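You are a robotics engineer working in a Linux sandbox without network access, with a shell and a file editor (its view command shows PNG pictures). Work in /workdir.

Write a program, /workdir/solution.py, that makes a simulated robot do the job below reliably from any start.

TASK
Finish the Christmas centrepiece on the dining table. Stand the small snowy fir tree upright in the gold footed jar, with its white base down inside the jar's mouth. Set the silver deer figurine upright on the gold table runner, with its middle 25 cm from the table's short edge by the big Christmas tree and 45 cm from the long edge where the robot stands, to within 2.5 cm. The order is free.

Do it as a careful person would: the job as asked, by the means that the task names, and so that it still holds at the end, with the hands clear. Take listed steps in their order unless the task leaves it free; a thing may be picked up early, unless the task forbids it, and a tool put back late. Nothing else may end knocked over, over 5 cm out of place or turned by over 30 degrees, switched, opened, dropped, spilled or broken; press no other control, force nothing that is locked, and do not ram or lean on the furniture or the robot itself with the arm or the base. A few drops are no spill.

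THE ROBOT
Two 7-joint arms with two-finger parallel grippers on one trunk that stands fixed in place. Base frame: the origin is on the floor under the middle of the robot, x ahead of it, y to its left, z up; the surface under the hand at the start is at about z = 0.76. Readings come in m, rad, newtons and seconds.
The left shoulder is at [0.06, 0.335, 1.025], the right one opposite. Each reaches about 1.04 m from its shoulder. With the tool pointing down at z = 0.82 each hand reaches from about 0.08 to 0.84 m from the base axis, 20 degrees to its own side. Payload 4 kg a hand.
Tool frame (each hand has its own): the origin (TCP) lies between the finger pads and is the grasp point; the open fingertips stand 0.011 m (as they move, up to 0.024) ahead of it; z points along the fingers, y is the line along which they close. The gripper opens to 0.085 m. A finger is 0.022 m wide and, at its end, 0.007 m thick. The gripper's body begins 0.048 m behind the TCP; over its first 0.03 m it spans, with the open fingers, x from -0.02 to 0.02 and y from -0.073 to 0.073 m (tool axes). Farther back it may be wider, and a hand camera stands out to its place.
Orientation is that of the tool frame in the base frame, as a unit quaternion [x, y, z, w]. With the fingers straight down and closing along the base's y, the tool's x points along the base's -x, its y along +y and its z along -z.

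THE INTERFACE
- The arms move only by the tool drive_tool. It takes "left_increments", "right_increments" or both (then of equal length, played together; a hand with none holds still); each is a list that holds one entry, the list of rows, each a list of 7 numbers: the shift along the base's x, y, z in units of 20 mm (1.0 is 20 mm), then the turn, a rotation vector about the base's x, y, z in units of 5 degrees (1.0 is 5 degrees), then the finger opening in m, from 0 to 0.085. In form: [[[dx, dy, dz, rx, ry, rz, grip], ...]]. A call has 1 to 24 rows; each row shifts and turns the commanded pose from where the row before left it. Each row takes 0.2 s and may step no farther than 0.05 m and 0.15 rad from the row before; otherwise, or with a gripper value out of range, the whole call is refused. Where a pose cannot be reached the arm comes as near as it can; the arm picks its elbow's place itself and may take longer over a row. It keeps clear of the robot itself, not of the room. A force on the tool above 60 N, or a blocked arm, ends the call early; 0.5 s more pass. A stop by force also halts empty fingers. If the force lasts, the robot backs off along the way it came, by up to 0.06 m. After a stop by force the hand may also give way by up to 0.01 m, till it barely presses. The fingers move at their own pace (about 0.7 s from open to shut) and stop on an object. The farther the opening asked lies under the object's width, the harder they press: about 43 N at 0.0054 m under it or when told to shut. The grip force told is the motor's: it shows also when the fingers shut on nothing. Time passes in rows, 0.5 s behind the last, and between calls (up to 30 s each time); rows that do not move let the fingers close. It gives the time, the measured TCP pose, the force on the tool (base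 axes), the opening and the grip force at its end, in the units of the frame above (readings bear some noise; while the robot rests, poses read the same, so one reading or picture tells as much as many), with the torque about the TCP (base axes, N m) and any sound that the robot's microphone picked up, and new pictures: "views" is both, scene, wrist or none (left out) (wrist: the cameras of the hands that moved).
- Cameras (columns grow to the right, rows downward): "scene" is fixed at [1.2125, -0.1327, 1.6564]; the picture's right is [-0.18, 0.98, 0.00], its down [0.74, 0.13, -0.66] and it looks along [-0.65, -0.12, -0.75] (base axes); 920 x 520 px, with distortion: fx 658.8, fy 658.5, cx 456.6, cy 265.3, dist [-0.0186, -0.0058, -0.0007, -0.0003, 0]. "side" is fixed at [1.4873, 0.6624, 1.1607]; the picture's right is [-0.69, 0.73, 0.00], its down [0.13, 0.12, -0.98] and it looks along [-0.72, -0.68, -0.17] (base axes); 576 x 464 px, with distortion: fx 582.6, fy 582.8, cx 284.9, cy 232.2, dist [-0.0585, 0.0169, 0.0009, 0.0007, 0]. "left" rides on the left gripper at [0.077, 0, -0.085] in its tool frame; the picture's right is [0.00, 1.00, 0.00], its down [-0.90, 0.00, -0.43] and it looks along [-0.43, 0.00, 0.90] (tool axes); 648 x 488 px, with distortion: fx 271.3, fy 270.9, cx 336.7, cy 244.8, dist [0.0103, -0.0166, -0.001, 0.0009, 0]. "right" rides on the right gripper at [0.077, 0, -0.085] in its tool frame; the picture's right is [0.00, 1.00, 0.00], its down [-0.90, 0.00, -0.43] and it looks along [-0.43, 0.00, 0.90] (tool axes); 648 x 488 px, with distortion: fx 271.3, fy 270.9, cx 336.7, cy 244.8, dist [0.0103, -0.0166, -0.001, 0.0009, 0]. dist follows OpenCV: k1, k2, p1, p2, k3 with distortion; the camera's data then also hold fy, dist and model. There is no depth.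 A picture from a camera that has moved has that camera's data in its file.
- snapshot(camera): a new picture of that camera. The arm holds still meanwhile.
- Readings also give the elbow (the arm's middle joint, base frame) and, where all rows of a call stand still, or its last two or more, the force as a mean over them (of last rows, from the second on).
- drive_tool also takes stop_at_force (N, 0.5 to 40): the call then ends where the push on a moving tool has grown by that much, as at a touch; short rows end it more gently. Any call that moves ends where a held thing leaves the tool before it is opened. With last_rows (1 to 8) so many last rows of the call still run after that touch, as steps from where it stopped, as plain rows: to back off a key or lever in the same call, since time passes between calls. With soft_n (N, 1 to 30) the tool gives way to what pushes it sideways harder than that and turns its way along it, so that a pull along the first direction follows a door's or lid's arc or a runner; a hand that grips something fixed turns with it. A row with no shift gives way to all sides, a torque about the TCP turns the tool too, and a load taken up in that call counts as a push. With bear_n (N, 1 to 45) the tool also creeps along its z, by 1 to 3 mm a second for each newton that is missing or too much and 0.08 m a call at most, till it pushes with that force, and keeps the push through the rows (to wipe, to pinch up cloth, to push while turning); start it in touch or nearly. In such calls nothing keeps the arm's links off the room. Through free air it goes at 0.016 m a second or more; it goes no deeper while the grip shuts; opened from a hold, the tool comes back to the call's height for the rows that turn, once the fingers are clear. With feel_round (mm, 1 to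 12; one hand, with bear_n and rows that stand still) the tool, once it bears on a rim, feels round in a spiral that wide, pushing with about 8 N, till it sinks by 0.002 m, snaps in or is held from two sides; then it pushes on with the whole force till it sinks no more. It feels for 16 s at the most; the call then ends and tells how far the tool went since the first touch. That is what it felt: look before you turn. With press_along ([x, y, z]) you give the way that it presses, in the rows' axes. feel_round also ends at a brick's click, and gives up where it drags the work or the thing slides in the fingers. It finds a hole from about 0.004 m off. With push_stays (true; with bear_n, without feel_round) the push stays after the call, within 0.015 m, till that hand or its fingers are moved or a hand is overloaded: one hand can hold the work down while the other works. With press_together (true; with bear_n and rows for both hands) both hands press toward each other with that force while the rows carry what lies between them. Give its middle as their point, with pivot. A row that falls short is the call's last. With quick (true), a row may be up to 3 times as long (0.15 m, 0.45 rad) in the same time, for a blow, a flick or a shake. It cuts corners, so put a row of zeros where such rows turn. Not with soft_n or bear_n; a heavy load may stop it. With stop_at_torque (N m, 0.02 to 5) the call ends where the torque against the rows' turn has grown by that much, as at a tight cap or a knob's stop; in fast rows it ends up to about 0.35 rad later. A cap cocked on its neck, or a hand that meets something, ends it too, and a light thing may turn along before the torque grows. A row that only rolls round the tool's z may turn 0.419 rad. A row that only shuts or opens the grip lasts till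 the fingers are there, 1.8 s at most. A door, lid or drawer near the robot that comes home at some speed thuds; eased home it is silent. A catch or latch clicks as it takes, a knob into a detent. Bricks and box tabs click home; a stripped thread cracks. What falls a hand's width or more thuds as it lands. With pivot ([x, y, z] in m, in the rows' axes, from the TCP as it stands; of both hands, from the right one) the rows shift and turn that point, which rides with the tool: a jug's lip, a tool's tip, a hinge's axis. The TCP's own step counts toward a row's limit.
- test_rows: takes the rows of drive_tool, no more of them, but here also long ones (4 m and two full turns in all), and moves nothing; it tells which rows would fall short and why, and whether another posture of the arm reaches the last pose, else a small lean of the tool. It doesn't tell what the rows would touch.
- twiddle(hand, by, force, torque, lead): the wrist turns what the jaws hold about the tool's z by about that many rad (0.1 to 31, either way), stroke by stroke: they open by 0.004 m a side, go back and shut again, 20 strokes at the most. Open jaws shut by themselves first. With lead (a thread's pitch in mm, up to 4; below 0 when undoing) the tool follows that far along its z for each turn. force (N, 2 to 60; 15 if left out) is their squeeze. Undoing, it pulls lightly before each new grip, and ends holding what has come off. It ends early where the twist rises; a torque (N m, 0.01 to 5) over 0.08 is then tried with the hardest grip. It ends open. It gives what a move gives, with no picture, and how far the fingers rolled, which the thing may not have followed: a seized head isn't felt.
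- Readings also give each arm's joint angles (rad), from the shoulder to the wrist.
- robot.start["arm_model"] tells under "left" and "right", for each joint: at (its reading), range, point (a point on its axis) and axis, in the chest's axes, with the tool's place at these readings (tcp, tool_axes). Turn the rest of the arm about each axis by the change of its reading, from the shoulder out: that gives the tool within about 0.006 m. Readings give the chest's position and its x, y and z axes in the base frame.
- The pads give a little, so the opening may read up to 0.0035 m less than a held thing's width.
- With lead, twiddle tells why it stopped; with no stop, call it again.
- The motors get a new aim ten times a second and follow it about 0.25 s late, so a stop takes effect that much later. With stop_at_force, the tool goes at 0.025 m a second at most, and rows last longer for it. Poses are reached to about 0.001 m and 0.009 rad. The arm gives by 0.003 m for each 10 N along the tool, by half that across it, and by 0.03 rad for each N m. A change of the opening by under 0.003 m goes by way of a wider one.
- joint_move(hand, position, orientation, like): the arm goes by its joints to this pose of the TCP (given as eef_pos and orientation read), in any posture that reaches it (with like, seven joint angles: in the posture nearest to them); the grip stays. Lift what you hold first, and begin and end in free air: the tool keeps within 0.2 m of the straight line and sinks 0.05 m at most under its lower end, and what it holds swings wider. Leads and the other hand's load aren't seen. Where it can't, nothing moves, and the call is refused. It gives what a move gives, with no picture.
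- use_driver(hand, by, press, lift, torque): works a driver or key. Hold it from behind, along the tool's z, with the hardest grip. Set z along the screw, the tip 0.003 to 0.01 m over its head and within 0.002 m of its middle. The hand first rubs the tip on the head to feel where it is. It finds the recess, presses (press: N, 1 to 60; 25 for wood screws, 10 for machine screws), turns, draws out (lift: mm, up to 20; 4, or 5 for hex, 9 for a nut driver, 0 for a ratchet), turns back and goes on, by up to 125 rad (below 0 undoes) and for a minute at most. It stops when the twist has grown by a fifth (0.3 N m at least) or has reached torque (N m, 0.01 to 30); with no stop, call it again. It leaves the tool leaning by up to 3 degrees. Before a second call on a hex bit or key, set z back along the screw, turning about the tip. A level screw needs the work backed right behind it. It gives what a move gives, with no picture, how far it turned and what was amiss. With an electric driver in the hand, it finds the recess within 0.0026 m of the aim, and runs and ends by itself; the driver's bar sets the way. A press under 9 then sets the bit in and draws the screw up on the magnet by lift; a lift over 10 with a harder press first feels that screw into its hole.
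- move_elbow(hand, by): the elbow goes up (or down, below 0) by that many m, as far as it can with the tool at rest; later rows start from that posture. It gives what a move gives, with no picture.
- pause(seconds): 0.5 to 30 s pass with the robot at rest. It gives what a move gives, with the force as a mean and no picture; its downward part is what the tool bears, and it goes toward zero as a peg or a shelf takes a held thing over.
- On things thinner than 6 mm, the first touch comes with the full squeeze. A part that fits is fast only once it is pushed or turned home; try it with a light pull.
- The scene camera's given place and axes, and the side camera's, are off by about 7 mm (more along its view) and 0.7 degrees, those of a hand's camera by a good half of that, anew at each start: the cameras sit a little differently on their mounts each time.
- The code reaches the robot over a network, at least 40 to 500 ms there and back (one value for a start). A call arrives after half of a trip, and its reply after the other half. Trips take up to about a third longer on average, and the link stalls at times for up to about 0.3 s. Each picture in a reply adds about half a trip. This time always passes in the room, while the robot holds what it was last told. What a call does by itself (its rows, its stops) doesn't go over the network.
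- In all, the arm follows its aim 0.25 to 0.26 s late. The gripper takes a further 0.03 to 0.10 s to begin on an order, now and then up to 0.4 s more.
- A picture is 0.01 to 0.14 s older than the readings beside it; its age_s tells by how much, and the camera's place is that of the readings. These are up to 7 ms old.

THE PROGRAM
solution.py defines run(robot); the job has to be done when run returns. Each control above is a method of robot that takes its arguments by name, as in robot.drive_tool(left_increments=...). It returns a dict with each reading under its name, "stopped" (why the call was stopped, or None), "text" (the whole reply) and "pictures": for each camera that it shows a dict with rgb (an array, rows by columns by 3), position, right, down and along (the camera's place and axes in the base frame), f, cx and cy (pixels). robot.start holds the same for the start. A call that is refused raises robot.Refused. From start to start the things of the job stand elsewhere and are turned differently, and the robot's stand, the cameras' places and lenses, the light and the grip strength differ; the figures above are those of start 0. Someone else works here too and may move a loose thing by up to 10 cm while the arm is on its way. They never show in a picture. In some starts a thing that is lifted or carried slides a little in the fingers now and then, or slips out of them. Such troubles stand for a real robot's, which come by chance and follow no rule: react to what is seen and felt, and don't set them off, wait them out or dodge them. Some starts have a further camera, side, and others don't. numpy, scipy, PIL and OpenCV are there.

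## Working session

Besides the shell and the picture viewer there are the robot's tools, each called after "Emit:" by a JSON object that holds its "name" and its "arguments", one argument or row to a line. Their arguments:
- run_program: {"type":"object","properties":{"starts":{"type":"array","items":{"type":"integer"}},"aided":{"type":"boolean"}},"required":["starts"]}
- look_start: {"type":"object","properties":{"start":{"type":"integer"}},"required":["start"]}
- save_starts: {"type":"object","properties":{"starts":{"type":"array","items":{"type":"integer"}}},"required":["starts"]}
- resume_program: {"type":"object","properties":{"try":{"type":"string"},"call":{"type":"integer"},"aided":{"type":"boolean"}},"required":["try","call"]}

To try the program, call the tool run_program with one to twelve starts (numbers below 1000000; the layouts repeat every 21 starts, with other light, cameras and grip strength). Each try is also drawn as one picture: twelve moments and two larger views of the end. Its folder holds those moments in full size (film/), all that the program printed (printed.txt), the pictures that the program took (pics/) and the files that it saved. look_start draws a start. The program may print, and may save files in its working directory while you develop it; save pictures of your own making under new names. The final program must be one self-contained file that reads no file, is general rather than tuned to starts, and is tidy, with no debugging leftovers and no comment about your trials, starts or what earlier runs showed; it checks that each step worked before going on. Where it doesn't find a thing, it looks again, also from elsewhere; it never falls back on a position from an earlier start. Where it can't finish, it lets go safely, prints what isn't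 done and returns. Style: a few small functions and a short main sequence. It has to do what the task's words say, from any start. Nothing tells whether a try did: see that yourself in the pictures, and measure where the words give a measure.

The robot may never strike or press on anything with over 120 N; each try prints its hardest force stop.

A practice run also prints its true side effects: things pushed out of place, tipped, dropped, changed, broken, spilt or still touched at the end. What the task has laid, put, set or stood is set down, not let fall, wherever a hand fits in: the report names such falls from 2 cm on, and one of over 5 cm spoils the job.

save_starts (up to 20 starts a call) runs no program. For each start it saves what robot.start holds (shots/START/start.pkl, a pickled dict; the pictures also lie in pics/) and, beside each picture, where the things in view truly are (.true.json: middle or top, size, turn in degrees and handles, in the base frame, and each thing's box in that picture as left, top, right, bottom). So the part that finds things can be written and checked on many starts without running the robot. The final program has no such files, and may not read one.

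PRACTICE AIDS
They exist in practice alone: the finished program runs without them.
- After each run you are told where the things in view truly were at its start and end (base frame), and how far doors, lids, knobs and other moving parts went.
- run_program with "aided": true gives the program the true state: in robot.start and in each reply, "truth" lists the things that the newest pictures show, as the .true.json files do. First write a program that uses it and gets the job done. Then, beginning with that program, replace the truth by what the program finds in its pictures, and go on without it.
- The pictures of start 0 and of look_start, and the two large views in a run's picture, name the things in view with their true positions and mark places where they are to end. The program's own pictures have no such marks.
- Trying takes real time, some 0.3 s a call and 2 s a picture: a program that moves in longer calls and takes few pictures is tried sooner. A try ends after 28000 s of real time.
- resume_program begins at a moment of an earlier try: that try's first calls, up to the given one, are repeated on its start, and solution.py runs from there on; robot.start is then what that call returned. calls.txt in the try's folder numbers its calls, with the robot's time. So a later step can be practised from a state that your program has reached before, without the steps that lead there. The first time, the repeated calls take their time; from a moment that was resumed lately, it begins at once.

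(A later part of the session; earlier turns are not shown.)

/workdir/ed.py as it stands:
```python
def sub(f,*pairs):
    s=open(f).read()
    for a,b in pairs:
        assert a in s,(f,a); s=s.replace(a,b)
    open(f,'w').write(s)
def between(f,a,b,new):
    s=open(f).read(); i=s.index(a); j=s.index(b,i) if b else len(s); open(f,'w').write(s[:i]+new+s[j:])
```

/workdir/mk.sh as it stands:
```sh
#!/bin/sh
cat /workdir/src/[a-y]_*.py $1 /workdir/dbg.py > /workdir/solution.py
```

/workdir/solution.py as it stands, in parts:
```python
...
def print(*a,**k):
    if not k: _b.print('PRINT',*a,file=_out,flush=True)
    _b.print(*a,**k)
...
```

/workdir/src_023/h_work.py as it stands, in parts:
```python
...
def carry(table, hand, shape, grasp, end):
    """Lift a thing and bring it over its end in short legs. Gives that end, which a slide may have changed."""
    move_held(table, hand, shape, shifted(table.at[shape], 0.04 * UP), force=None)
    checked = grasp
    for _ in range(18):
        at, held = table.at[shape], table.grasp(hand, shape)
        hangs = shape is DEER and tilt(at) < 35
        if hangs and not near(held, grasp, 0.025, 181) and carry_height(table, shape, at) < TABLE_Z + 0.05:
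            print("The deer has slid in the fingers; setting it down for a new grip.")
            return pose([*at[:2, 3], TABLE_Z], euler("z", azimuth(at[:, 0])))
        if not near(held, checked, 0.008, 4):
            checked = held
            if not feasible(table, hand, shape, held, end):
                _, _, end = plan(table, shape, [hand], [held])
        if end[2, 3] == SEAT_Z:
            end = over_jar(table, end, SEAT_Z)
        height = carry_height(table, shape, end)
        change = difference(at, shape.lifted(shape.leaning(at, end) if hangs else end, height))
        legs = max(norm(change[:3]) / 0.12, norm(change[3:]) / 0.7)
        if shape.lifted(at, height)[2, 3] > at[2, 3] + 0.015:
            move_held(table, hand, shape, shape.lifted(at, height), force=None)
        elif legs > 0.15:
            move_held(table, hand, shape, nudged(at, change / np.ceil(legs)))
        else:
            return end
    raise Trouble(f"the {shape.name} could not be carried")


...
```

Emit:
{"name": "run_program", "arguments": {
  "starts": [168,171,172,173,174,175,176,177]
}}

```text
start 168: the program ran to its end; ended at 618 s after 351 calls; force stops 0; side effects: none; picture: runs/024_start168/film.png
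truly, at the start (base frame, m): small snowy fir tree middle [0.553, -0.172, 0.905], turned -90.0 degrees; jar top [0.84, -0.198, 0.803], turned -90.0 degrees; deer figurine middle [0.418, 0.036, 0.844], turned -90.0 degrees; table runner middle [0.846, -0.663, 0.761], its own corners [[0.673, 0.255, 0.761], [0.672, -1.577, 0.761], [1.017, -1.579, 0.761], [1.017, 0.252, 0.761]], 100% lying open; glitter bauble middle [0.496, 0.463, 1.035], turned -11.0 degrees; hammered ball ornament middle [0.716, -0.447, 0.798], turned -120.0 degrees; jar lid middle [0.77, -0.307, 0.816], turned -50.0 degrees; pine sprig middle [0.881, -0.353, 0.913], turned -115.0 degrees
truly, at the end (base frame, m): small snowy fir tree middle [0.835, -0.171, 0.968], turned -70.0 degrees; deer figurine middle [0.801, 0.1, 0.845], turned 169.0 degrees; table runner middle [0.846, -0.663, 0.761], its own corners [[0.673, 0.255, 0.761], [0.672, -1.577, 0.761], [1.017, -1.579, 0.761], [1.017, 0.252, 0.761]], 100% lying open; glitter bauble middle [0.496, 0.463, 1.035], turned -11.0 degrees; bauble middle [0.402, 0.613, 1.229], turned -31.0 degrees; bauble middle [0.632, 0.601, 1.322], turned 10.0 degrees

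start 171: the program ran to its end; ended at 576 s after 338 calls; force stops 0; side effects: none; picture: runs/024_start171/film.png
truly, at the start (base frame, m): small snowy fir tree middle [0.503, -0.172, 0.905], turned -90.0 degrees; deer figurine middle [0.355, 0.128, 0.844], turned -90.0 degrees; table runner middle [0.796, -0.663, 0.761], its own corners [[0.622, 0.255, 0.761], [0.622, -1.576, 0.761], [0.967, -1.579, 0.761], [0.967, 0.252, 0.761]], 100% lying open; glitter bauble middle [0.446, 0.463, 1.035], turned -11.0 degrees
truly, at the end (base frame, m): small snowy fir tree middle [0.784, -0.17, 0.968], turned -71.0 degrees; deer figurine middle [0.747, 0.1, 0.846], turned 169.0 degrees; table runner middle [0.796, -0.663, 0.761], its own corners [[0.622, 0.255, 0.761], [0.622, -1.576, 0.761], [0.967, -1.579, 0.761], [0.967, 0.252, 0.761]], 100% lying open; glitter bauble middle [0.446, 0.463, 1.035], turned -11.0 degrees
Trying again: the deer is not where it was expected

start 172: the program ran to its end; ended at 487 s after 289 calls; force stops 0; side effects: none; picture: runs/024_start172/film.png
truly, at the start (base frame, m): small snowy fir tree middle [0.464, -0.173, 0.905], turned 1.0 degrees; deer figurine middle [0.408, 0.204, 0.844], turned -90.0 degrees; table runner middle [0.796, -0.613, 0.761], its own corners [[0.622, 0.305, 0.761], [0.622, -1.526, 0.761], [0.967, -1.529, 0.761], [0.967, 0.302, 0.761]], 100% lying open; glitter bauble middle [0.446, 0.513, 1.035], turned -11.0 degrees; jar lid middle [0.72, -0.257, 0.816], turned -50.0 degrees; hammered ball ornament middle [0.666, -0.397, 0.798], turned -120.0 degrees; pine sprig middle [0.831, -0.303, 0.913], turned -115.0 degrees
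truly, at the end (base frame, m): small snowy fir tree middle [0.784, -0.12, 0.967], turned -70.0 degrees; deer figurine middle [0.752, 0.149, 0.845], turned 169.0 degrees; table runner middle [0.796, -0.613, 0.761], its own corners [[0.622, 0.305, 0.761], [0.622, -1.526, 0.761], [0.967, -1.529, 0.761], [0.967, 0.302, 0.761]], 100% lying open; glitter bauble middle [0.446, 0.513, 1.035], turned -11.0 degrees

start 173: the program ran to its end; ended at 627 s after 387 calls; force stops 0; side effects: none; picture: runs/024_start173/film.png
truly, at the start (base frame, m): small snowy fir tree middle [0.39, -0.24, 0.905], turned 85.0 degrees; jar top [0.79, -0.198, 0.803], turned -90.0 degrees; deer figurine middle [0.411, 0.18, 0.844], turned -90.0 degrees; table runner middle [0.796, -0.663, 0.761], its own corners [[0.623, 0.255, 0.761], [0.622, -1.577, 0.761], [0.967, -1.579, 0.761], [0.967, 0.252, 0.761]], 100% lying open; glitter bauble middle [0.446, 0.463, 1.035], turned -11.0 degrees; jar lid middle [0.72, -0.307, 0.816], turned -50.0 degrees
truly, at the end (base frame, m): small snowy fir tree middle [0.786, -0.171, 0.968], turned -70.0 degrees; deer figurine middle [0.75, 0.098, 0.846], turned 168.0 degrees; table runner middle [0.796, -0.663, 0.761], its own corners [[0.623, 0.255, 0.761], [0.622, -1.577, 0.761], [0.967, -1.579, 0.761], [0.967, 0.252, 0.761]], 100% lying open; glitter bauble middle [0.446, 0.463, 1.035], turned -11.0 degrees; bauble middle [0.352, 0.613, 1.229], turned -31.0 degrees

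start 174: the program ran to its end; ended at 482 s after 307 calls; force stops 0; side effects: none; picture: runs/024_start174/film.png
truly, at the start (base frame, m): small snowy fir tree middle [0.342, -0.176, 0.905], turned 175.0 degrees; deer figurine middle [0.308, 0.136, 0.844], turned -90.0 degrees; table runner middle [0.746, -0.613, 0.761], its own corners [[0.573, 0.305, 0.761], [0.572, -1.527, 0.761], [0.917, -1.529, 0.761], [0.917, 0.302, 0.761]], 100% lying open; glitter bauble middle [0.396, 0.513, 1.035], turned -11.0 degrees; jar lid middle [0.67, -0.257, 0.816], turned -50.0 degrees; hammered ball ornament middle [0.616, -0.397, 0.798], turned -120.0 degrees; pine sprig middle [0.781, -0.303, 0.913], turned -115.0 degrees; footed jar middle [0.74, -0.148, 0.829], turned -90.0 degrees
truly, at the end (base frame, m): small snowy fir tree middle [0.741, -0.119, 0.967], turned -86.0 degrees; deer figurine middle [0.701, 0.149, 0.846], turned 169.0 degrees; table runner middle [0.746, -0.613, 0.761], its own corners [[0.573, 0.305, 0.761], [0.572, -1.527, 0.761], [0.917, -1.529, 0.761], [0.917, 0.302, 0.761]], 100% lying open; glitter bauble middle [0.396, 0.513, 1.035], turned -11.0 degrees

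start 175: the program ran to its end; ended at 458 s after 302 calls; force stops 0; side effects: none; picture: runs/024_start175/film.png
truly, at the start (base frame, m): small snowy fir tree middle [0.503, -0.072, 0.905], turned -90.0 degrees; deer figurine middle [0.348, 0.153, 0.844], turned -90.0 degrees; table runner middle [0.796, -0.563, 0.761], its own corners [[0.623, 0.355, 0.761], [0.622, -1.477, 0.761], [0.967, -1.479, 0.761], [0.967, 0.352, 0.761]], 100% lying open; glitter bauble middle [0.446, 0.563, 1.035], turned -11.0 degrees; hammered ball ornament middle [0.666, -0.347, 0.798], turned -120.0 degrees; jar lid middle [0.72, -0.207, 0.816], turned -50.0 degrees; bauble middle [0.344, 0.661, 0.912], turned -28.0 degrees; pine sprig middle [0.831, -0.253, 0.913], turned -115.0 degrees
truly, at the end (base frame, m): small snowy fir tree middle [0.783, -0.07, 0.967], turned -70.0 degrees; deer figurine middle [0.75, 0.198, 0.846], turned 169.0 degrees; table runner middle [0.796, -0.563, 0.761], its own corners [[0.623, 0.355, 0.761], [0.622, -1.477, 0.761], [0.967, -1.479, 0.761], [0.967, 0.352, 0.761]], 100% lying open; glitter bauble middle [0.446, 0.563, 1.035], turned -11.0 degrees

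start 176: the program ran to its end; ended at 726 s after 396 calls; force stops 0; side effects: none; picture: runs/024_start176/film.png
truly, at the start (base frame, m): small snowy fir tree middle [0.407, -0.196, 0.905], turned 103.0 degrees; jar top [0.74, -0.148, 0.803], turned -90.0 degrees; deer figurine middle [0.324, 0.108, 0.844], turned -90.0 degrees; table runner middle [0.746, -0.613, 0.761], its own corners [[0.573, 0.305, 0.761], [0.572, -1.527, 0.761], [0.917, -1.529, 0.761], [0.917, 0.302, 0.761]], 100% lying open; glitter bauble middle [0.396, 0.513, 1.035], turned -11.0 degrees; jar lid middle [0.67, -0.257, 0.816], turned -50.0 degrees; pine sprig middle [0.781, -0.303, 0.913], turned -115.0 degrees; footed jar middle [0.74, -0.148, 0.829], turned -90.0 degrees; hammered ball ornament middle [0.616, -0.397, 0.798], turned -120.0 degrees
truly, at the end (base frame, m): small snowy fir tree middle [0.734, -0.121, 0.968], turned -70.0 degrees; deer figurine middle [0.699, 0.148, 0.846], turned 168.0 degrees; table runner middle [0.746, -0.613, 0.761], its own corners [[0.573, 0.305, 0.761], [0.572, -1.527, 0.761], [0.917, -1.529, 0.761], [0.917, 0.302, 0.761]], 100% lying open; glitter bauble middle [0.396, 0.513, 1.035], turned -11.0 degrees

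start 177: the program ran to its end; ended at 717 s after 432 calls; force stops 0; side effects: none; picture: runs/024_start177/film.png
truly, at the start (base frame, m): small snowy fir tree middle [0.478, -0.232, 0.905], turned -176.0 degrees; deer figurine middle [0.392, 0.143, 0.844], turned -90.0 degrees; table runner middle [0.796, -0.663, 0.761], its own corners [[0.623, 0.255, 0.761], [0.622, -1.577, 0.761], [0.967, -1.579, 0.761], [0.967, 0.252, 0.761]], 100% lying open; bauble middle [0.344, 0.561, 0.912], turned -28.0 degrees
truly, at the end (base frame, m): small snowy fir tree middle [0.784, -0.171, 0.968], turned -70.0 degrees; deer figurine middle [0.75, 0.1, 0.845], turned 169.0 degrees; table runner middle [0.796, -0.663, 0.761], its own corners [[0.623, 0.255, 0.761], [0.622, -1.577, 0.761], [0.967, -1.579, 0.761], [0.967, 0.252, 0.761]], 100% lying open; glitter bauble middle [0.446, 0.463, 1.035], turned -11.0 degrees
Trying again: the deer is not where it was expected
```

```bash
cd /workdir; cp final_023.py solution.py; grep -E "PLAN|PRINT|left the tool|HELD" runs/024_start168/out.txt | cut -c1-150; ls runs/023_start168/pics | wc -l; ls runs/023_start168/pics | head -8; cat runs/023_start168/pics/$(ls runs/023_start168/pics | grep json | sed -n 30p) | head -c 900; echo; awk '{print $4}' runs/023_start168/calls.txt | uniq -c | awk '$2=="test_rows"{printf "%s ",$1}'; echo; grep joint_move runs/023_start168/calls.txt | awk '{printf "%s:%d ",$1,$2}'; cat resume_init.py
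```

```text
PLAN fir right grasp [-0.027  0.01   0.232] hd 70 p 45 end [ 0.84  -0.198  0.822] yaw -70 tilt 0.0
HELD 157 fir [ 0.555 -0.189  0.8  ] yaw -90 tilt 2.6 | grasp [-0.025  0.007  0.231] hd 67 p 45 0.0479 19.9 -0.57 q 0.87
HELD 170 fir [ 0.557 -0.19   0.935] yaw -90 tilt 2.5 | grasp [-0.025  0.006  0.233] hd 68 p 46 0.0473 19.5 -0.41 q 0.82
HELD 183 fir [ 0.651 -0.191  0.936] yaw -83 tilt 2.2 | grasp [-0.024  0.007  0.231] hd 67 p 46 0.0473 19.1 -0.93 q 0.79
HELD 213 fir [ 0.748 -0.189  0.936] yaw -82 tilt 2.4 | grasp [-0.025  0.003  0.231] hd 71 p 46 0.044 20.6 -0.81 q 0.84
HELD 229 fir [ 0.837 -0.193  0.937] yaw -70 tilt 1.5 | grasp [-0.025  0.001  0.229] hd 70 p 45 0.0427 19.3 -0.87 q 0.86
HELD 243 fir [ 0.838 -0.196  0.912] yaw -70 tilt 0.8 | grasp [-0.025  0.     0.228] hd 70 p 44 0.0427 19.5 -1.03 q 0.84
HELD 257 fir [ 0.842 -0.202  0.866] yaw -70 tilt 1.1 | grasp [-0.024 -0.     0.228] hd 71 p 45 0.0427 19.0 -0.89 q 0.86
HELD 272 fir [ 0.838 -0.199  0.825] yaw -70 tilt 0.8 | grasp [-0.025  0.     0.228] hd 70 p 44 0.0427 18.9 -1.71 q 0.88
PLAN deer left grasp [0.047 0.    0.122] hd 180 p 80 end [0.8   0.097 0.762] yaw 170 tilt 0.0
HELD 379 deer [0.419 0.02  0.777] yaw -90 tilt 4.2 | grasp [ 0.043 -0.     0.139] hd -179 p 74 0.0343 21.5 -3.36 q 0.87
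HELD 386 deer [0.419 0.02  0.806] yaw -90 tilt 5.6 | grasp [ 0.045 -0.001  0.138] hd -180 p 73 0.0343 21.8 -3.16 q 0.85
HELD 397 deer [0.504 0.02  0.803] yaw -115 tilt 15.2 | grasp [ 0.048 -0.001  0.136] hd 180 p 64 0.0343 22.0 -3.13 q 0.86
HELD 404 deer [0.505 0.02  0.822] yaw -115 tilt 15.3 | grasp [ 0.048 -0.001  0.136] hd 180 p 63 0.0343 21.7 -3.01 q 0.85
HELD 415 deer [0.596 0.037 0.823] yaw -139 tilt 19.1 | grasp [ 0.046 -0.004  0.135] hd 177 p 59 0.0343 21.5 -3.05 q 0.76
HELD 432 deer [0.695 0.066 0.82 ] yaw -165 tilt 21.2 | grasp [ 0.049 -0.004  0.14 ] hd 177 p 57 0.0347 21.8 -3.19 q 0.74
HELD 446 deer [0.77  0.087 0.824] yaw 178 tilt 21.3 | grasp [ 0.052 -0.003  0.14 ] hd 177 p 57 0.0347 21.3 -3.28 q 0.78
HELD 457 deer [0.771 0.087 0.824] yaw 178 tilt 21.3 | grasp [ 0.053 -0.002  0.14 ] hd 178 p 57 0.0347 21.9 -3.27 q 0.78
HELD 468 deer [0.774 0.088 0.824] yaw 177 tilt 21.0 | grasp [ 0.053 -0.002  0.14 ] hd 178 p 57 0.0347 21.7 -3.31 q 0.79
HELD 479 deer [0.778 0.091 0.823] yaw 176 tilt 20.6 | grasp [ 0.053 -0.003  0.141] hd 177 p 57 0.0347 21.5 -3.25 q 0.79
HELD 490 deer [0.781 0.092 0.824] yaw 176 tilt 20.3 | grasp [ 0.052 -0.003  0.141] hd 177 p 57 0.0347 21.8 -3.47 q 0.79
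HELD 500 deer [0.784 0.092 0.824] yaw 175 tilt 20.2 | grasp [ 0.053 -0.003  0.14 ] hd 177 p 56 0.0347 21.9 -3.67 q 0.79
HELD 510 deer [0.787 0.094 0.825] yaw 173 tilt 19.8 | grasp [ 0.052 -0.002  0.14 ] hd 177 p 56 0.0347 21.6 -3.07 q 0.81
HELD 516 deer [0.79  0.093 0.826] yaw 173 tilt 19.8 | grasp [ 0.052 -0.004  0.139] hd 177 p 56 0.0347 21.3 -3.47 q 0.81
HELD 523 deer [0.804 0.094 0.797] yaw 170 tilt 19.3 | grasp [ 0.051 -0.004  0.138] hd 177 p 56 0.0347 21.5 -3.33 q 0.79
HELD 544 deer [0.802 0.1   0.762] yaw 169 tilt 0.2 | grasp [ 0.053 -0.002  0.14 ] hd 178 p 56 0.0347 21.5 -1.38 q 0.85
550
000_left.json
000_left.png
000_right.json
000_right.png
000_scene.json
000_scene.png
000_side.json
000_side.png
{"position": [0.4502, -0.3203, 1.3195], "right": [0.7676, -0.641, 0.0066], "down": [-0.5001, -0.6054, -0.6192], "along": [0.4009, 0.4719, -0.7852], "f": 271.3, "cx": 336.7, "cy": 244.8, "fy": 270.9, "dist": [0.0103, -0.0166, -0.001, 0.0009, 0], "model": "radial", "age_s": 0.088}
1 1 1 1 1 1 1 1 1 1 1 1 1 1 1 1 1 1 1 1 1 1 1 1 1 
4:13 6:23 23:54 40:86 42:106 44:108 84:167 98:206 100:214 184:377 198:405 200:415 272:582 286:609 288:619 356:752 370:778 372:788 454:935 468:960 470:967 531:1068 545:1107 547:1114 626:1262 640:1287 642:1294 744:1462 770:1504 772:1513 829:1591 843:1617 845:1624 917:1740 955:1796 957:1802 
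_T=Table.__init__
def _ti(s,arms):
    _T(s,arms); s.corner=pose((.3,.45,.76)); s.at={JAR:pose((.79,-.097,.76)),FIR:pose((.482,-.101,.758),euler('z',78)),DEER:pose((.378,.283,.76),euler('z',-90))}
    arms.survey()
Table.__init__=_ti
```

```bash
cd /workdir; awk '/HELD 432/,/HELD 523/' runs/024_start168/out.txt | grep -E " left \[" | cut -c1-330; ls runs/023_start168/pics | grep png | tr '\n' ' ' | sed 's/.png//g; s/_right/r/g; s/_left/l/g' | cut -c1-1500; cat mont.py
```

```text
  442 left [0.811 0.093 0.979] hd -9 p 79 FAIL None [-38.6  -6.   -5.6  -0.5  -0.8   7.7] F [-0.1, -0.4, -3.8] gap 0.0347 q [ 0.3  1.2 -0.5  0.   0.5  1.7 -0.3] (0.005, 3)  
  453 left [0.808 0.095 0.98 ] hd -12 p 78 FAIL None [-35.4  -7.8  -5.7  -0.   -0.    8.2] F [-0.2, 0.2, -3.3] gap 0.0347 q [ 0.3  1.2 -0.5  0.1  0.5  1.7 -0.3] (0.005, 3)  
  464 left [0.808 0.095 0.98 ] hd -12 p 78 FAIL None [-32.7  -6.7  -6.   -0.   -0.2   7.1] F [-0.2, -0.7, -3.1] gap 0.0347 q [ 0.3  1.2 -0.5  0.   0.5  1.7 -0.3] (0.005, 3)  
  475 left [0.807 0.095 0.979] hd -11 p 78 FAIL None [-28.3  -4.5  -5.9  -0.2  -0.3   6.1] F [-0.4, -0.3, -2.8] gap 0.0347 q [ 0.3  1.2 -0.5  0.   0.5  1.7 -0.3] (0.005, 3)  
  485 left [0.806 0.095 0.979] hd -12 p 77 FAIL None [-25.8  -3.1  -4.7  -0.3  -0.3   5. ] F [0.0, 1.3, -2.2] gap 0.0347 q [ 0.3  1.2 -0.5  0.1  0.5  1.7 -0.2] (0.005, 3)  
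  496 left [0.805 0.095 0.979] hd -13 p 77 FAIL None [-21.6  -2.9  -4.8  -0.1  -0.3   4.7] F [-0.6, -0.7, -3.4] gap 0.0347 q [ 0.3  1.2 -0.5  0.1  0.5  1.6 -0.2] (0.005, 3)  
  506 left [0.805 0.095 0.978] hd -13 p 77 FAIL None [-18.6  -1.1  -3.5  -0.1  -0.4   3.3] F [-0.7, -0.5, -3.3] gap 0.0347 q [ 0.3  1.2 -0.5  0.   0.5  1.7 -0.2] (0.005, 3)  
  512 left [0.804 0.096 0.978] hd -13 p 76 FAIL None [-15.3  -1.1  -3.   -0.1  -0.4   2.4] F [0.1, -0.2, -4.4] gap 0.0347 q [ 0.3  1.2 -0.5  0.1  0.5  1.6 -0.2] (0.005, 3)  
  519 left [0.804 0.097 0.946] hd -13 p 76 OK [-1.7  0.  -1.4 -0.  -0.3  0. ] F [-0.4, 0.4, -3.5] gap 0.0347 q [ 0.3  1.3 -0.4  0.   0.4  1.6 -0.1] (0.005, 3)  
000l 000r 000_scene 000_side 011l 015l 018l 022l 026l 032r 036r 040r 043r 047r 060l 065l 067r 072l 074r 079l 081r 086l 088r 094l 096r 1001r 1004l 1007l 1010r 1013r 106l 109l 113r 116r 126r 130r 133l 137r 139l 144r 146l 150r 152l 158r 160l 167r 169l 175r 177l 181r 183l 188r 190l 195r 197l 202r 204l 209r 211l 219l 222l 225r 229r 238r 242r 244l 248r 251l 255r 257l 261r 263l 269r 271l 276r 278l 284r 286l 292r 294l 298r 300l 305r 307l 315l 318l 321r 324r 333r 337r 339l 343r 345l 349r 352l 356r 358l 363r 365l 372r 374l 380r 382l 387r 389l 394r 396l 403l 406l 410r 413r 421r 425r 427l 432r 434l 438r 440l 444r 446l 451r 453l 456r 460r 462l 467r 469l 475r 477l 483r 485l 490r 492l 496r 498l 505l 508l 511r 515r 523l 527l 529r 533l 535r 539l 541r 546l 548r 553l 555r 561l 563r 568l 570r 574l 576r 585l 588l 591r 594r 603l 607l 609r 613l 615r 619l 621r 625l 627r 632l 634r 641l 643r 648l 650r 655l 657r 661l 663r 668l 670r 674l 676r 683l 686l 689r 692r 700l 705l 707r 711l 713r 717l 719r 723l 725r 730l 732r 738l 740r 744l 747l 749r 754l 757l 759r 764l 767l 769r 773l 776l 778r 782l 785l 787r 791l 794l 796r 804l 807l 810r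 813r 816l 819l 822r 825r 833r 837r 839l 843r 845l 850r 852l 856r 858l 863r 865l 869r 871l 875r 877l 881r 883l 890l 893l 896r 899r 908r 912r 914l 918r 920l 924r 926l 930r 932l 937r 939l 944r 946l 951r 953l 958r 961l 965r 967l 971r 973l 980l 983l 986r 989r 992l 995l 998r 
import sys,cv2,numpy as np
def mont(files,out,cols,scale=1.0,labels=None):
    ims=[]
    for i,f in enumerate(files):
        im=cv2.imread(f) if isinstance(f,str) else f.copy()
        im=cv2.resize(im,None,fx=scale,fy=scale,interpolation=cv2.INTER_AREA if scale<1 else cv2.INTER_CUBIC)
        lab=labels[i] if labels else (f[-28:] if isinstance(f,str) else str(i))
        cv2.putText(im,str(lab),(3,14),0,0.45,(0,255,0),1); ims.append(im)
    h=max(i.shape[0] for i in ims);w=max(i.shape[1] for i in ims)
    rows=(len(ims)+cols-1)//cols
    M=np.zeros((rows*h,cols*w,3),np.uint8)
    for k,im in enumerate(ims): M[k//cols*h:k//cols*h+im.shape[0],k%cols*w:k%cols*w+im.shape[1]]=im
    cv2.imwrite(out,M)
if __name__=='__main__':
    mont(sys.argv[4:],sys.argv[1],int(sys.argv[2]),float(sys.argv[3]))
```

```bash
cd /workdir; P=runs/023_start168/pics; python mont.py v/m168.png 6 0.36 $(for n in 094_left 116_right 158_right 188_right 209_right 229_right 263_left 292_right 305_right 324_right 372_right 394_right 413_right 451_right 483_right 496_right 515_right 546_left 561_left 574_left 594_right 632_left 674_left 692_right; do echo $P/$n.png; done)
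```

```text
(no output)
```

View /workdir/v/m168.png

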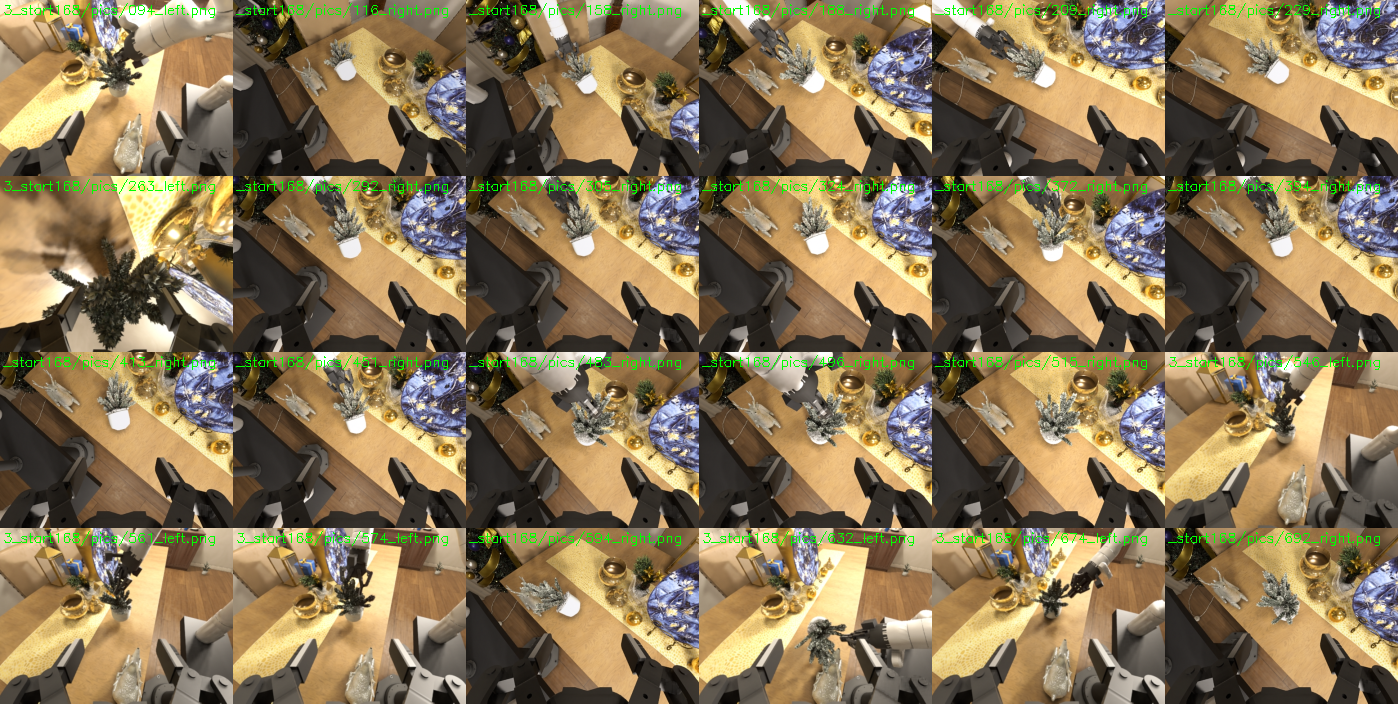

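```bash
cd /workdir; ./mk.sh
```

```text
(no output)
```

Emit:
{"name": "resume_program", "arguments": {
  "try": "023_start168",
  "call": 200
}}

```text
start 168: the program ran to its end; ended at 1440 s after 582 calls; force stops 0; side effects: none; picture: runs/025_start168/film.png
truly, at the start (base frame, m): small snowy fir tree middle [0.553, -0.172, 0.905], turned -90.0 degrees; jar top [0.84, -0.198, 0.803], turned -90.0 degrees; deer figurine middle [0.418, 0.036, 0.844], turned -90.0 degrees; table runner middle [0.846, -0.663, 0.761], its own corners [[0.673, 0.255, 0.761], [0.672, -1.577, 0.761], [1.017, -1.579, 0.761], [1.017, 0.252, 0.761]], 100% lying open; glitter bauble middle [0.496, 0.463, 1.035], turned -11.0 degrees; hammered ball ornament middle [0.716, -0.447, 0.798], turned -120.0 degrees; jar lid middle [0.77, -0.307, 0.816], turned -50.0 degrees; pine sprig middle [0.881, -0.353, 0.913], turned -115.0 degrees
truly, at the end (base frame, m): small snowy fir tree middle [0.834, -0.171, 0.967], turned -70.0 degrees; deer figurine middle [0.8, 0.099, 0.846], turned 169.0 degrees; table runner middle [0.846, -0.663, 0.761], its own corners [[0.673, 0.254, 0.761], [0.672, -1.577, 0.761], [1.017, -1.579, 0.761], [1.017, 0.252, 0.761]], 100% lying open; glitter bauble middle [0.496, 0.463, 1.035], turned -11.0 degrees; bauble middle [0.402, 0.613, 1.229], turned -31.0 degrees; bauble middle [0.632, 0.601, 1.322], turned 10.0 degrees
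Trying again: there is no way to move the fir
```

```bash
cd /workdir; cp final_023.py solution.py; grep -E "PLAN|PRINT|left the tool|HELD" runs/025_start168/out.txt | grep -v deer | cut -c1-140; cat t4.py | head -50
```

```text
PLAN fir left grasp [-0.027  0.01   0.218] hd 170 p 60 end [ 0.56  -0.252  0.76 ] yaw 120 tilt 0.0
HELD 564 fir [ 0.559 -0.375  0.817] yaw -149 tilt 65.3 | grasp [-0.022 -0.003  0.221] hd 160 p 64 0.0541 21.5 -0.7 q 0.76
PLAN fir left grasp [-0.023 -0.003  0.222] hd 160 p 64 end [ 0.56  -0.252  0.76 ] yaw 150 tilt 0.0
HELD 578 fir [ 0.561 -0.374  0.832] yaw -148 tilt 64.0 | grasp [-0.024 -0.003  0.222] hd 159 p 65 0.0541 21.4 -0.71 q 0.78
HELD 598 fir [ 0.56  -0.328  0.815] yaw -160 tilt 42.3 | grasp [-0.026 -0.002  0.221] hd 148 p 65 0.0529 19.0 -0.68 q 0.79
PRINT Trying again: there is no way to move the fir
PLAN fir left grasp [-0.027  0.01   0.228] hd 175 p 45 end [ 0.56  -0.252  0.76 ] yaw 90 tilt 0.0
HELD 711 fir [ 0.591 -0.366  0.793] yaw -129 tilt 59.3 | grasp [-0.02  -0.003  0.229] hd 165 p 57 0.0542 20.6 -0.19 q 0.82
PLAN fir left grasp [-0.02  -0.003  0.229] hd 165 p 58 end [ 0.56  -0.252  0.76 ] yaw 180 tilt 0.0
HELD 720 fir [ 0.599 -0.357  0.813] yaw -124 tilt 53.5 | grasp [-0.021 -0.003  0.23 ] hd 161 p 63 0.0536 20.3 -0.71 q 0.78
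PLAN fir left grasp [-0.021 -0.003  0.23 ] hd 161 p 63 end [ 0.56  -0.252  0.76 ] yaw 150 tilt 0.0
HELD 736 fir [ 0.6   -0.357  0.829] yaw -123 tilt 53.0 | grasp [-0.022 -0.003  0.23 ] hd 160 p 63 0.0536 21.4 -0.85 q 0.79
HELD 758 fir [ 0.588 -0.318  0.818] yaw -149 tilt 36.6 | grasp [-0.023 -0.004  0.23 ] hd 154 p 64 0.0526 18.8 -1.13 q 0.82
HELD 772 fir [ 0.574 -0.287  0.809] yaw -179 tilt 19.4 | grasp [-0.022 -0.004  0.23 ] hd 155 p 64 0.0526 18.7 -1.11 q 0.84
HELD 786 fir [ 0.561 -0.249  0.798] yaw 153 tilt 0.9 | grasp [-0.024 -0.004  0.23 ] hd 150 p 63 0.052 20.9 -0.85 q 0.90
HELD 793 fir [ 0.56  -0.251  0.769] yaw 150 tilt 0.9 | grasp [-0.024 -0.004  0.23 ] hd 149 p 63 0.052 20.8 -0.63 q 0.87
HELD 800 fir [ 0.56  -0.252  0.76 ] yaw 150 tilt 0.2 | grasp [-0.023 -0.004  0.23 ] hd 150 p 63 0.052 21.1 2.99 q 0.88
PLAN fir right grasp [-0.027  0.01   0.228] hd -145 p 45 end [ 0.56  -0.252  0.76 ] yaw -120 tilt 0.0
HELD 905 fir [ 0.565 -0.262  0.798] yaw 145 tilt 2.9 | grasp [-0.019  0.013  0.23 ] hd -135 p 43 0.0484 21.1 -0.78 q 0.82
HELD 923 fir [ 0.562 -0.256  0.801] yaw 176 tilt 1.8 | grasp [-0.018  0.013  0.228] hd -135 p 43 0.0484 21.3 -0.93 q 0.87
HELD 936 fir [ 0.559 -0.253  0.801] yaw -152 tilt 1.1 | grasp [-0.019  0.013  0.229] hd -135 p 43 0.0484 20.8 -1.08 q 0.92
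HELD 949 fir [ 0.575 -0.239  0.797] yaw -116 tilt 4.6 | grasp [-0.016  0.015  0.231] hd -135 p 45 0.0477 22.0 -0.74 q 0.87
HELD 956 fir [ 0.561 -0.252  0.798] yaw -120 tilt 0.2 | grasp [-0.017  0.014  0.232] hd -135 p 45 0.0477 21.8 -0.94 q 0.89
HELD 963 fir [ 0.559 -0.25   0.769] yaw -120 tilt 0.5 | grasp [-0.017  0.014  0.231] hd -135 p 46 0.0477 22.0 -0.88 q 0.93
HELD 970 fir [ 0.56 -0.25  0.76] yaw -120 tilt 0.3 | grasp [-0.016  0.014  0.231] hd -135 p 45 0.0477 22.0 0.03 q 0.91
PLAN fir right grasp [-0.027  0.01   0.232] hd 85 p 45 end [ 0.841 -0.198  0.822] yaw -70 tilt 0.0
HELD 1062 fir [ 0.568 -0.236  0.8  ] yaw -125 tilt 3.1 | grasp [-0.023  0.006  0.232] hd 87 p 44 0.0457 19.6 -0.99 q 0.90
HELD 1074 fir [ 0.581 -0.228  0.939] yaw -123 tilt 6.3 | grasp [-0.022  0.007  0.229] hd 82 p 46 0.0448 18.0 -0.87 q 0.82
HELD 1088 fir [ 0.667 -0.218  0.938] yaw -105 tilt 4.3 | grasp [-0.022  0.007  0.229] hd 82 p 46 0.0448 19.2 -0.71 q 0.70
HELD 1114 fir [ 0.754 -0.206  0.935] yaw -87 tilt 2.9 | grasp [-0.024  0.008  0.229] hd 81 p 46 0.0448 18.7 -0.82 q 0.81
HELD 1128 fir [ 0.839 -0.193  0.937] yaw -71 tilt 1.3 | grasp [-0.023  0.009  0.228] hd 80 p 46 0.0445 18.1 -1.02 q 0.84
HELD 1141 fir [ 0.839 -0.198  0.911] yaw -70 tilt 0.4 | grasp [-0.023  0.008  0.228] hd 80 p 45 0.0445 17.6 -0.86 q 0.83
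HELD 1156 fir [ 0.841 -0.2    0.867] yaw -70 tilt 0.9 | grasp [-0.022  0.008  0.227] hd 81 p 45 0.0445 17.6 -0.84 q 0.88
HELD 1171 fir [ 0.838 -0.198  0.824] yaw -70 tilt 0.6 | grasp [-0.022  0.008  0.227] hd 81 p 45 0.0445 17.8 -1.73 q 0.88
from dev import *
rng=np.random.default_rng(1)
SPREAD=.25
class A:
    def holds(s,h): return False
    def can(s,h,p): return True
R=[pose(turn=Rotation.align_vectors(UP,FIR.laid(r)[2,:3])[0]) for r in FIR.rests(0,0,[70])[::30]]
W=np.array([3 if tilt(r)<80 else 1.5 for r in R]); W/=W.sum()
LID=Shape('lid',base=[(0,60),(40,50),(110,10)]); BALL=Shape('b',base=[(0,10),(38,38),(76,10)])
def scene():
  while True:
    s=rng.integers(21); T=truth(s); c=corner_true(s)
    f=[truepose(t) for n,t in T.items() if 'fir' in n][0]; d=[truepose(t) for n,t in T.items() if 'deer' in n][0]
    a=rng.uniform(0,6.28); xy=f[:2,3]+rng.uniform(.02,SPREAD)*np.array([np.cos(a),np.sin(a)])
    if xy[0]<c[0]+.06 or xy[1]<c[1]-.75: continue
    r=R[rng.choice(len(R),p=W)]; yaw=euler('z',azimuth(f[:,0])+rng.uniform(-60,60))
    t=Table(A()); t.corner=pose(c); t.at={JAR:pose(c+[.49,-.548,0]),DEER:d}
    obs=KDTree(np.concatenate(t.others(FIR)+LID.parts(pose(c+[.42,-.657,0]))+BALL.parts(pose(c+[.366,-.797,0]))))
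    rv=Rotation.from_matrix(r[:3,:3]).as_rotvec()
    for k in np.linspace(0,1,15):
        turn=yaw*Rotation.from_rotvec(rv*k); at=pose([*xy,TABLE_Z-turn.apply(FIR.points)[:,2].min()],turn)
        if obs.query(placed(at,FIR.points[::5]),distance_upper_bound=.01)[0].min()<.005: break
    if tilt(at)<25: continue
    P=placed(at,FIR.points)
    if P[P[:,2]<TABLE_Z+.004,0].min()<c[0]: continue
    t.at[FIR]=at; o=[np.concatenate(t.others(FIR))[::4]]; t.others=lambda s,o=o,f=[placed(at,FIR.points[::9])]:o if s is FIR else o+f; t.k=k
    t.orn=np.concatenate(LID.parts(pose(c+[.42,-.657,0]))+BALL.parts(pose(c+[.366,-.797,0])))
    return t
def ok(t,g,stops):
    st=t.at[FIR]@g
    if st[2,2]>-.55: return False
    for h in HANDS:
        if all(has_room(t,h,FIR,x) for x in [st]):
            if any(feasible(t,h,FIR,g,e) for e in stops): return True
    return False
if __name__=='__main__':
    C=pickle.load(open('cands.pkl','rb')); S=[scene() for _ in range(250)]
    G=[[pointing(np.array(c[1:4])/1000,c[4],c[5],c[6]+r) for r in (0,180)] for c in C]
    bad=[];M=[]
    for t in S:
        stops=t.stopovers(FIR)
        if not any(ok(t,g,stops) for g in FIR.grasps):
            bad.append(t); M.append([any(ok(t,g,stops) for g in gg[:1]) for gg in G])

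    M=np.array(M); print(len(bad)); left=np.ones(len(M),bool)
    top=np.array(C)[:,0]==-1; print('top covers',M[:,top].any(1).sum())
    for _ in range(12):
        j=(M[left].sum(0)*(top|(_>5))+np.array(C)[:,7]/10).argmax(); print(np.round(C[j]).astype(int),M[left,j].sum()); left&=~M[:,j]
```

```bash
cd /workdir; python - <<'E'
from ed import *
sub('src/h_work.py',("for _ in range(18):","for _ in range(28):"))
E
cat src/[a-y]_*.py > solution.py; diff solution.py final_023.py; python -c "import solution; print(solution.run)"; grep -cE "pickle|truth|open\(|_LOG" solution.py; cp solution.py final_026.py
```

```text
749c749
<     for _ in range(28):
---
>     for _ in range(18):
<function run at 0x7f037c3a19e0>
0
```

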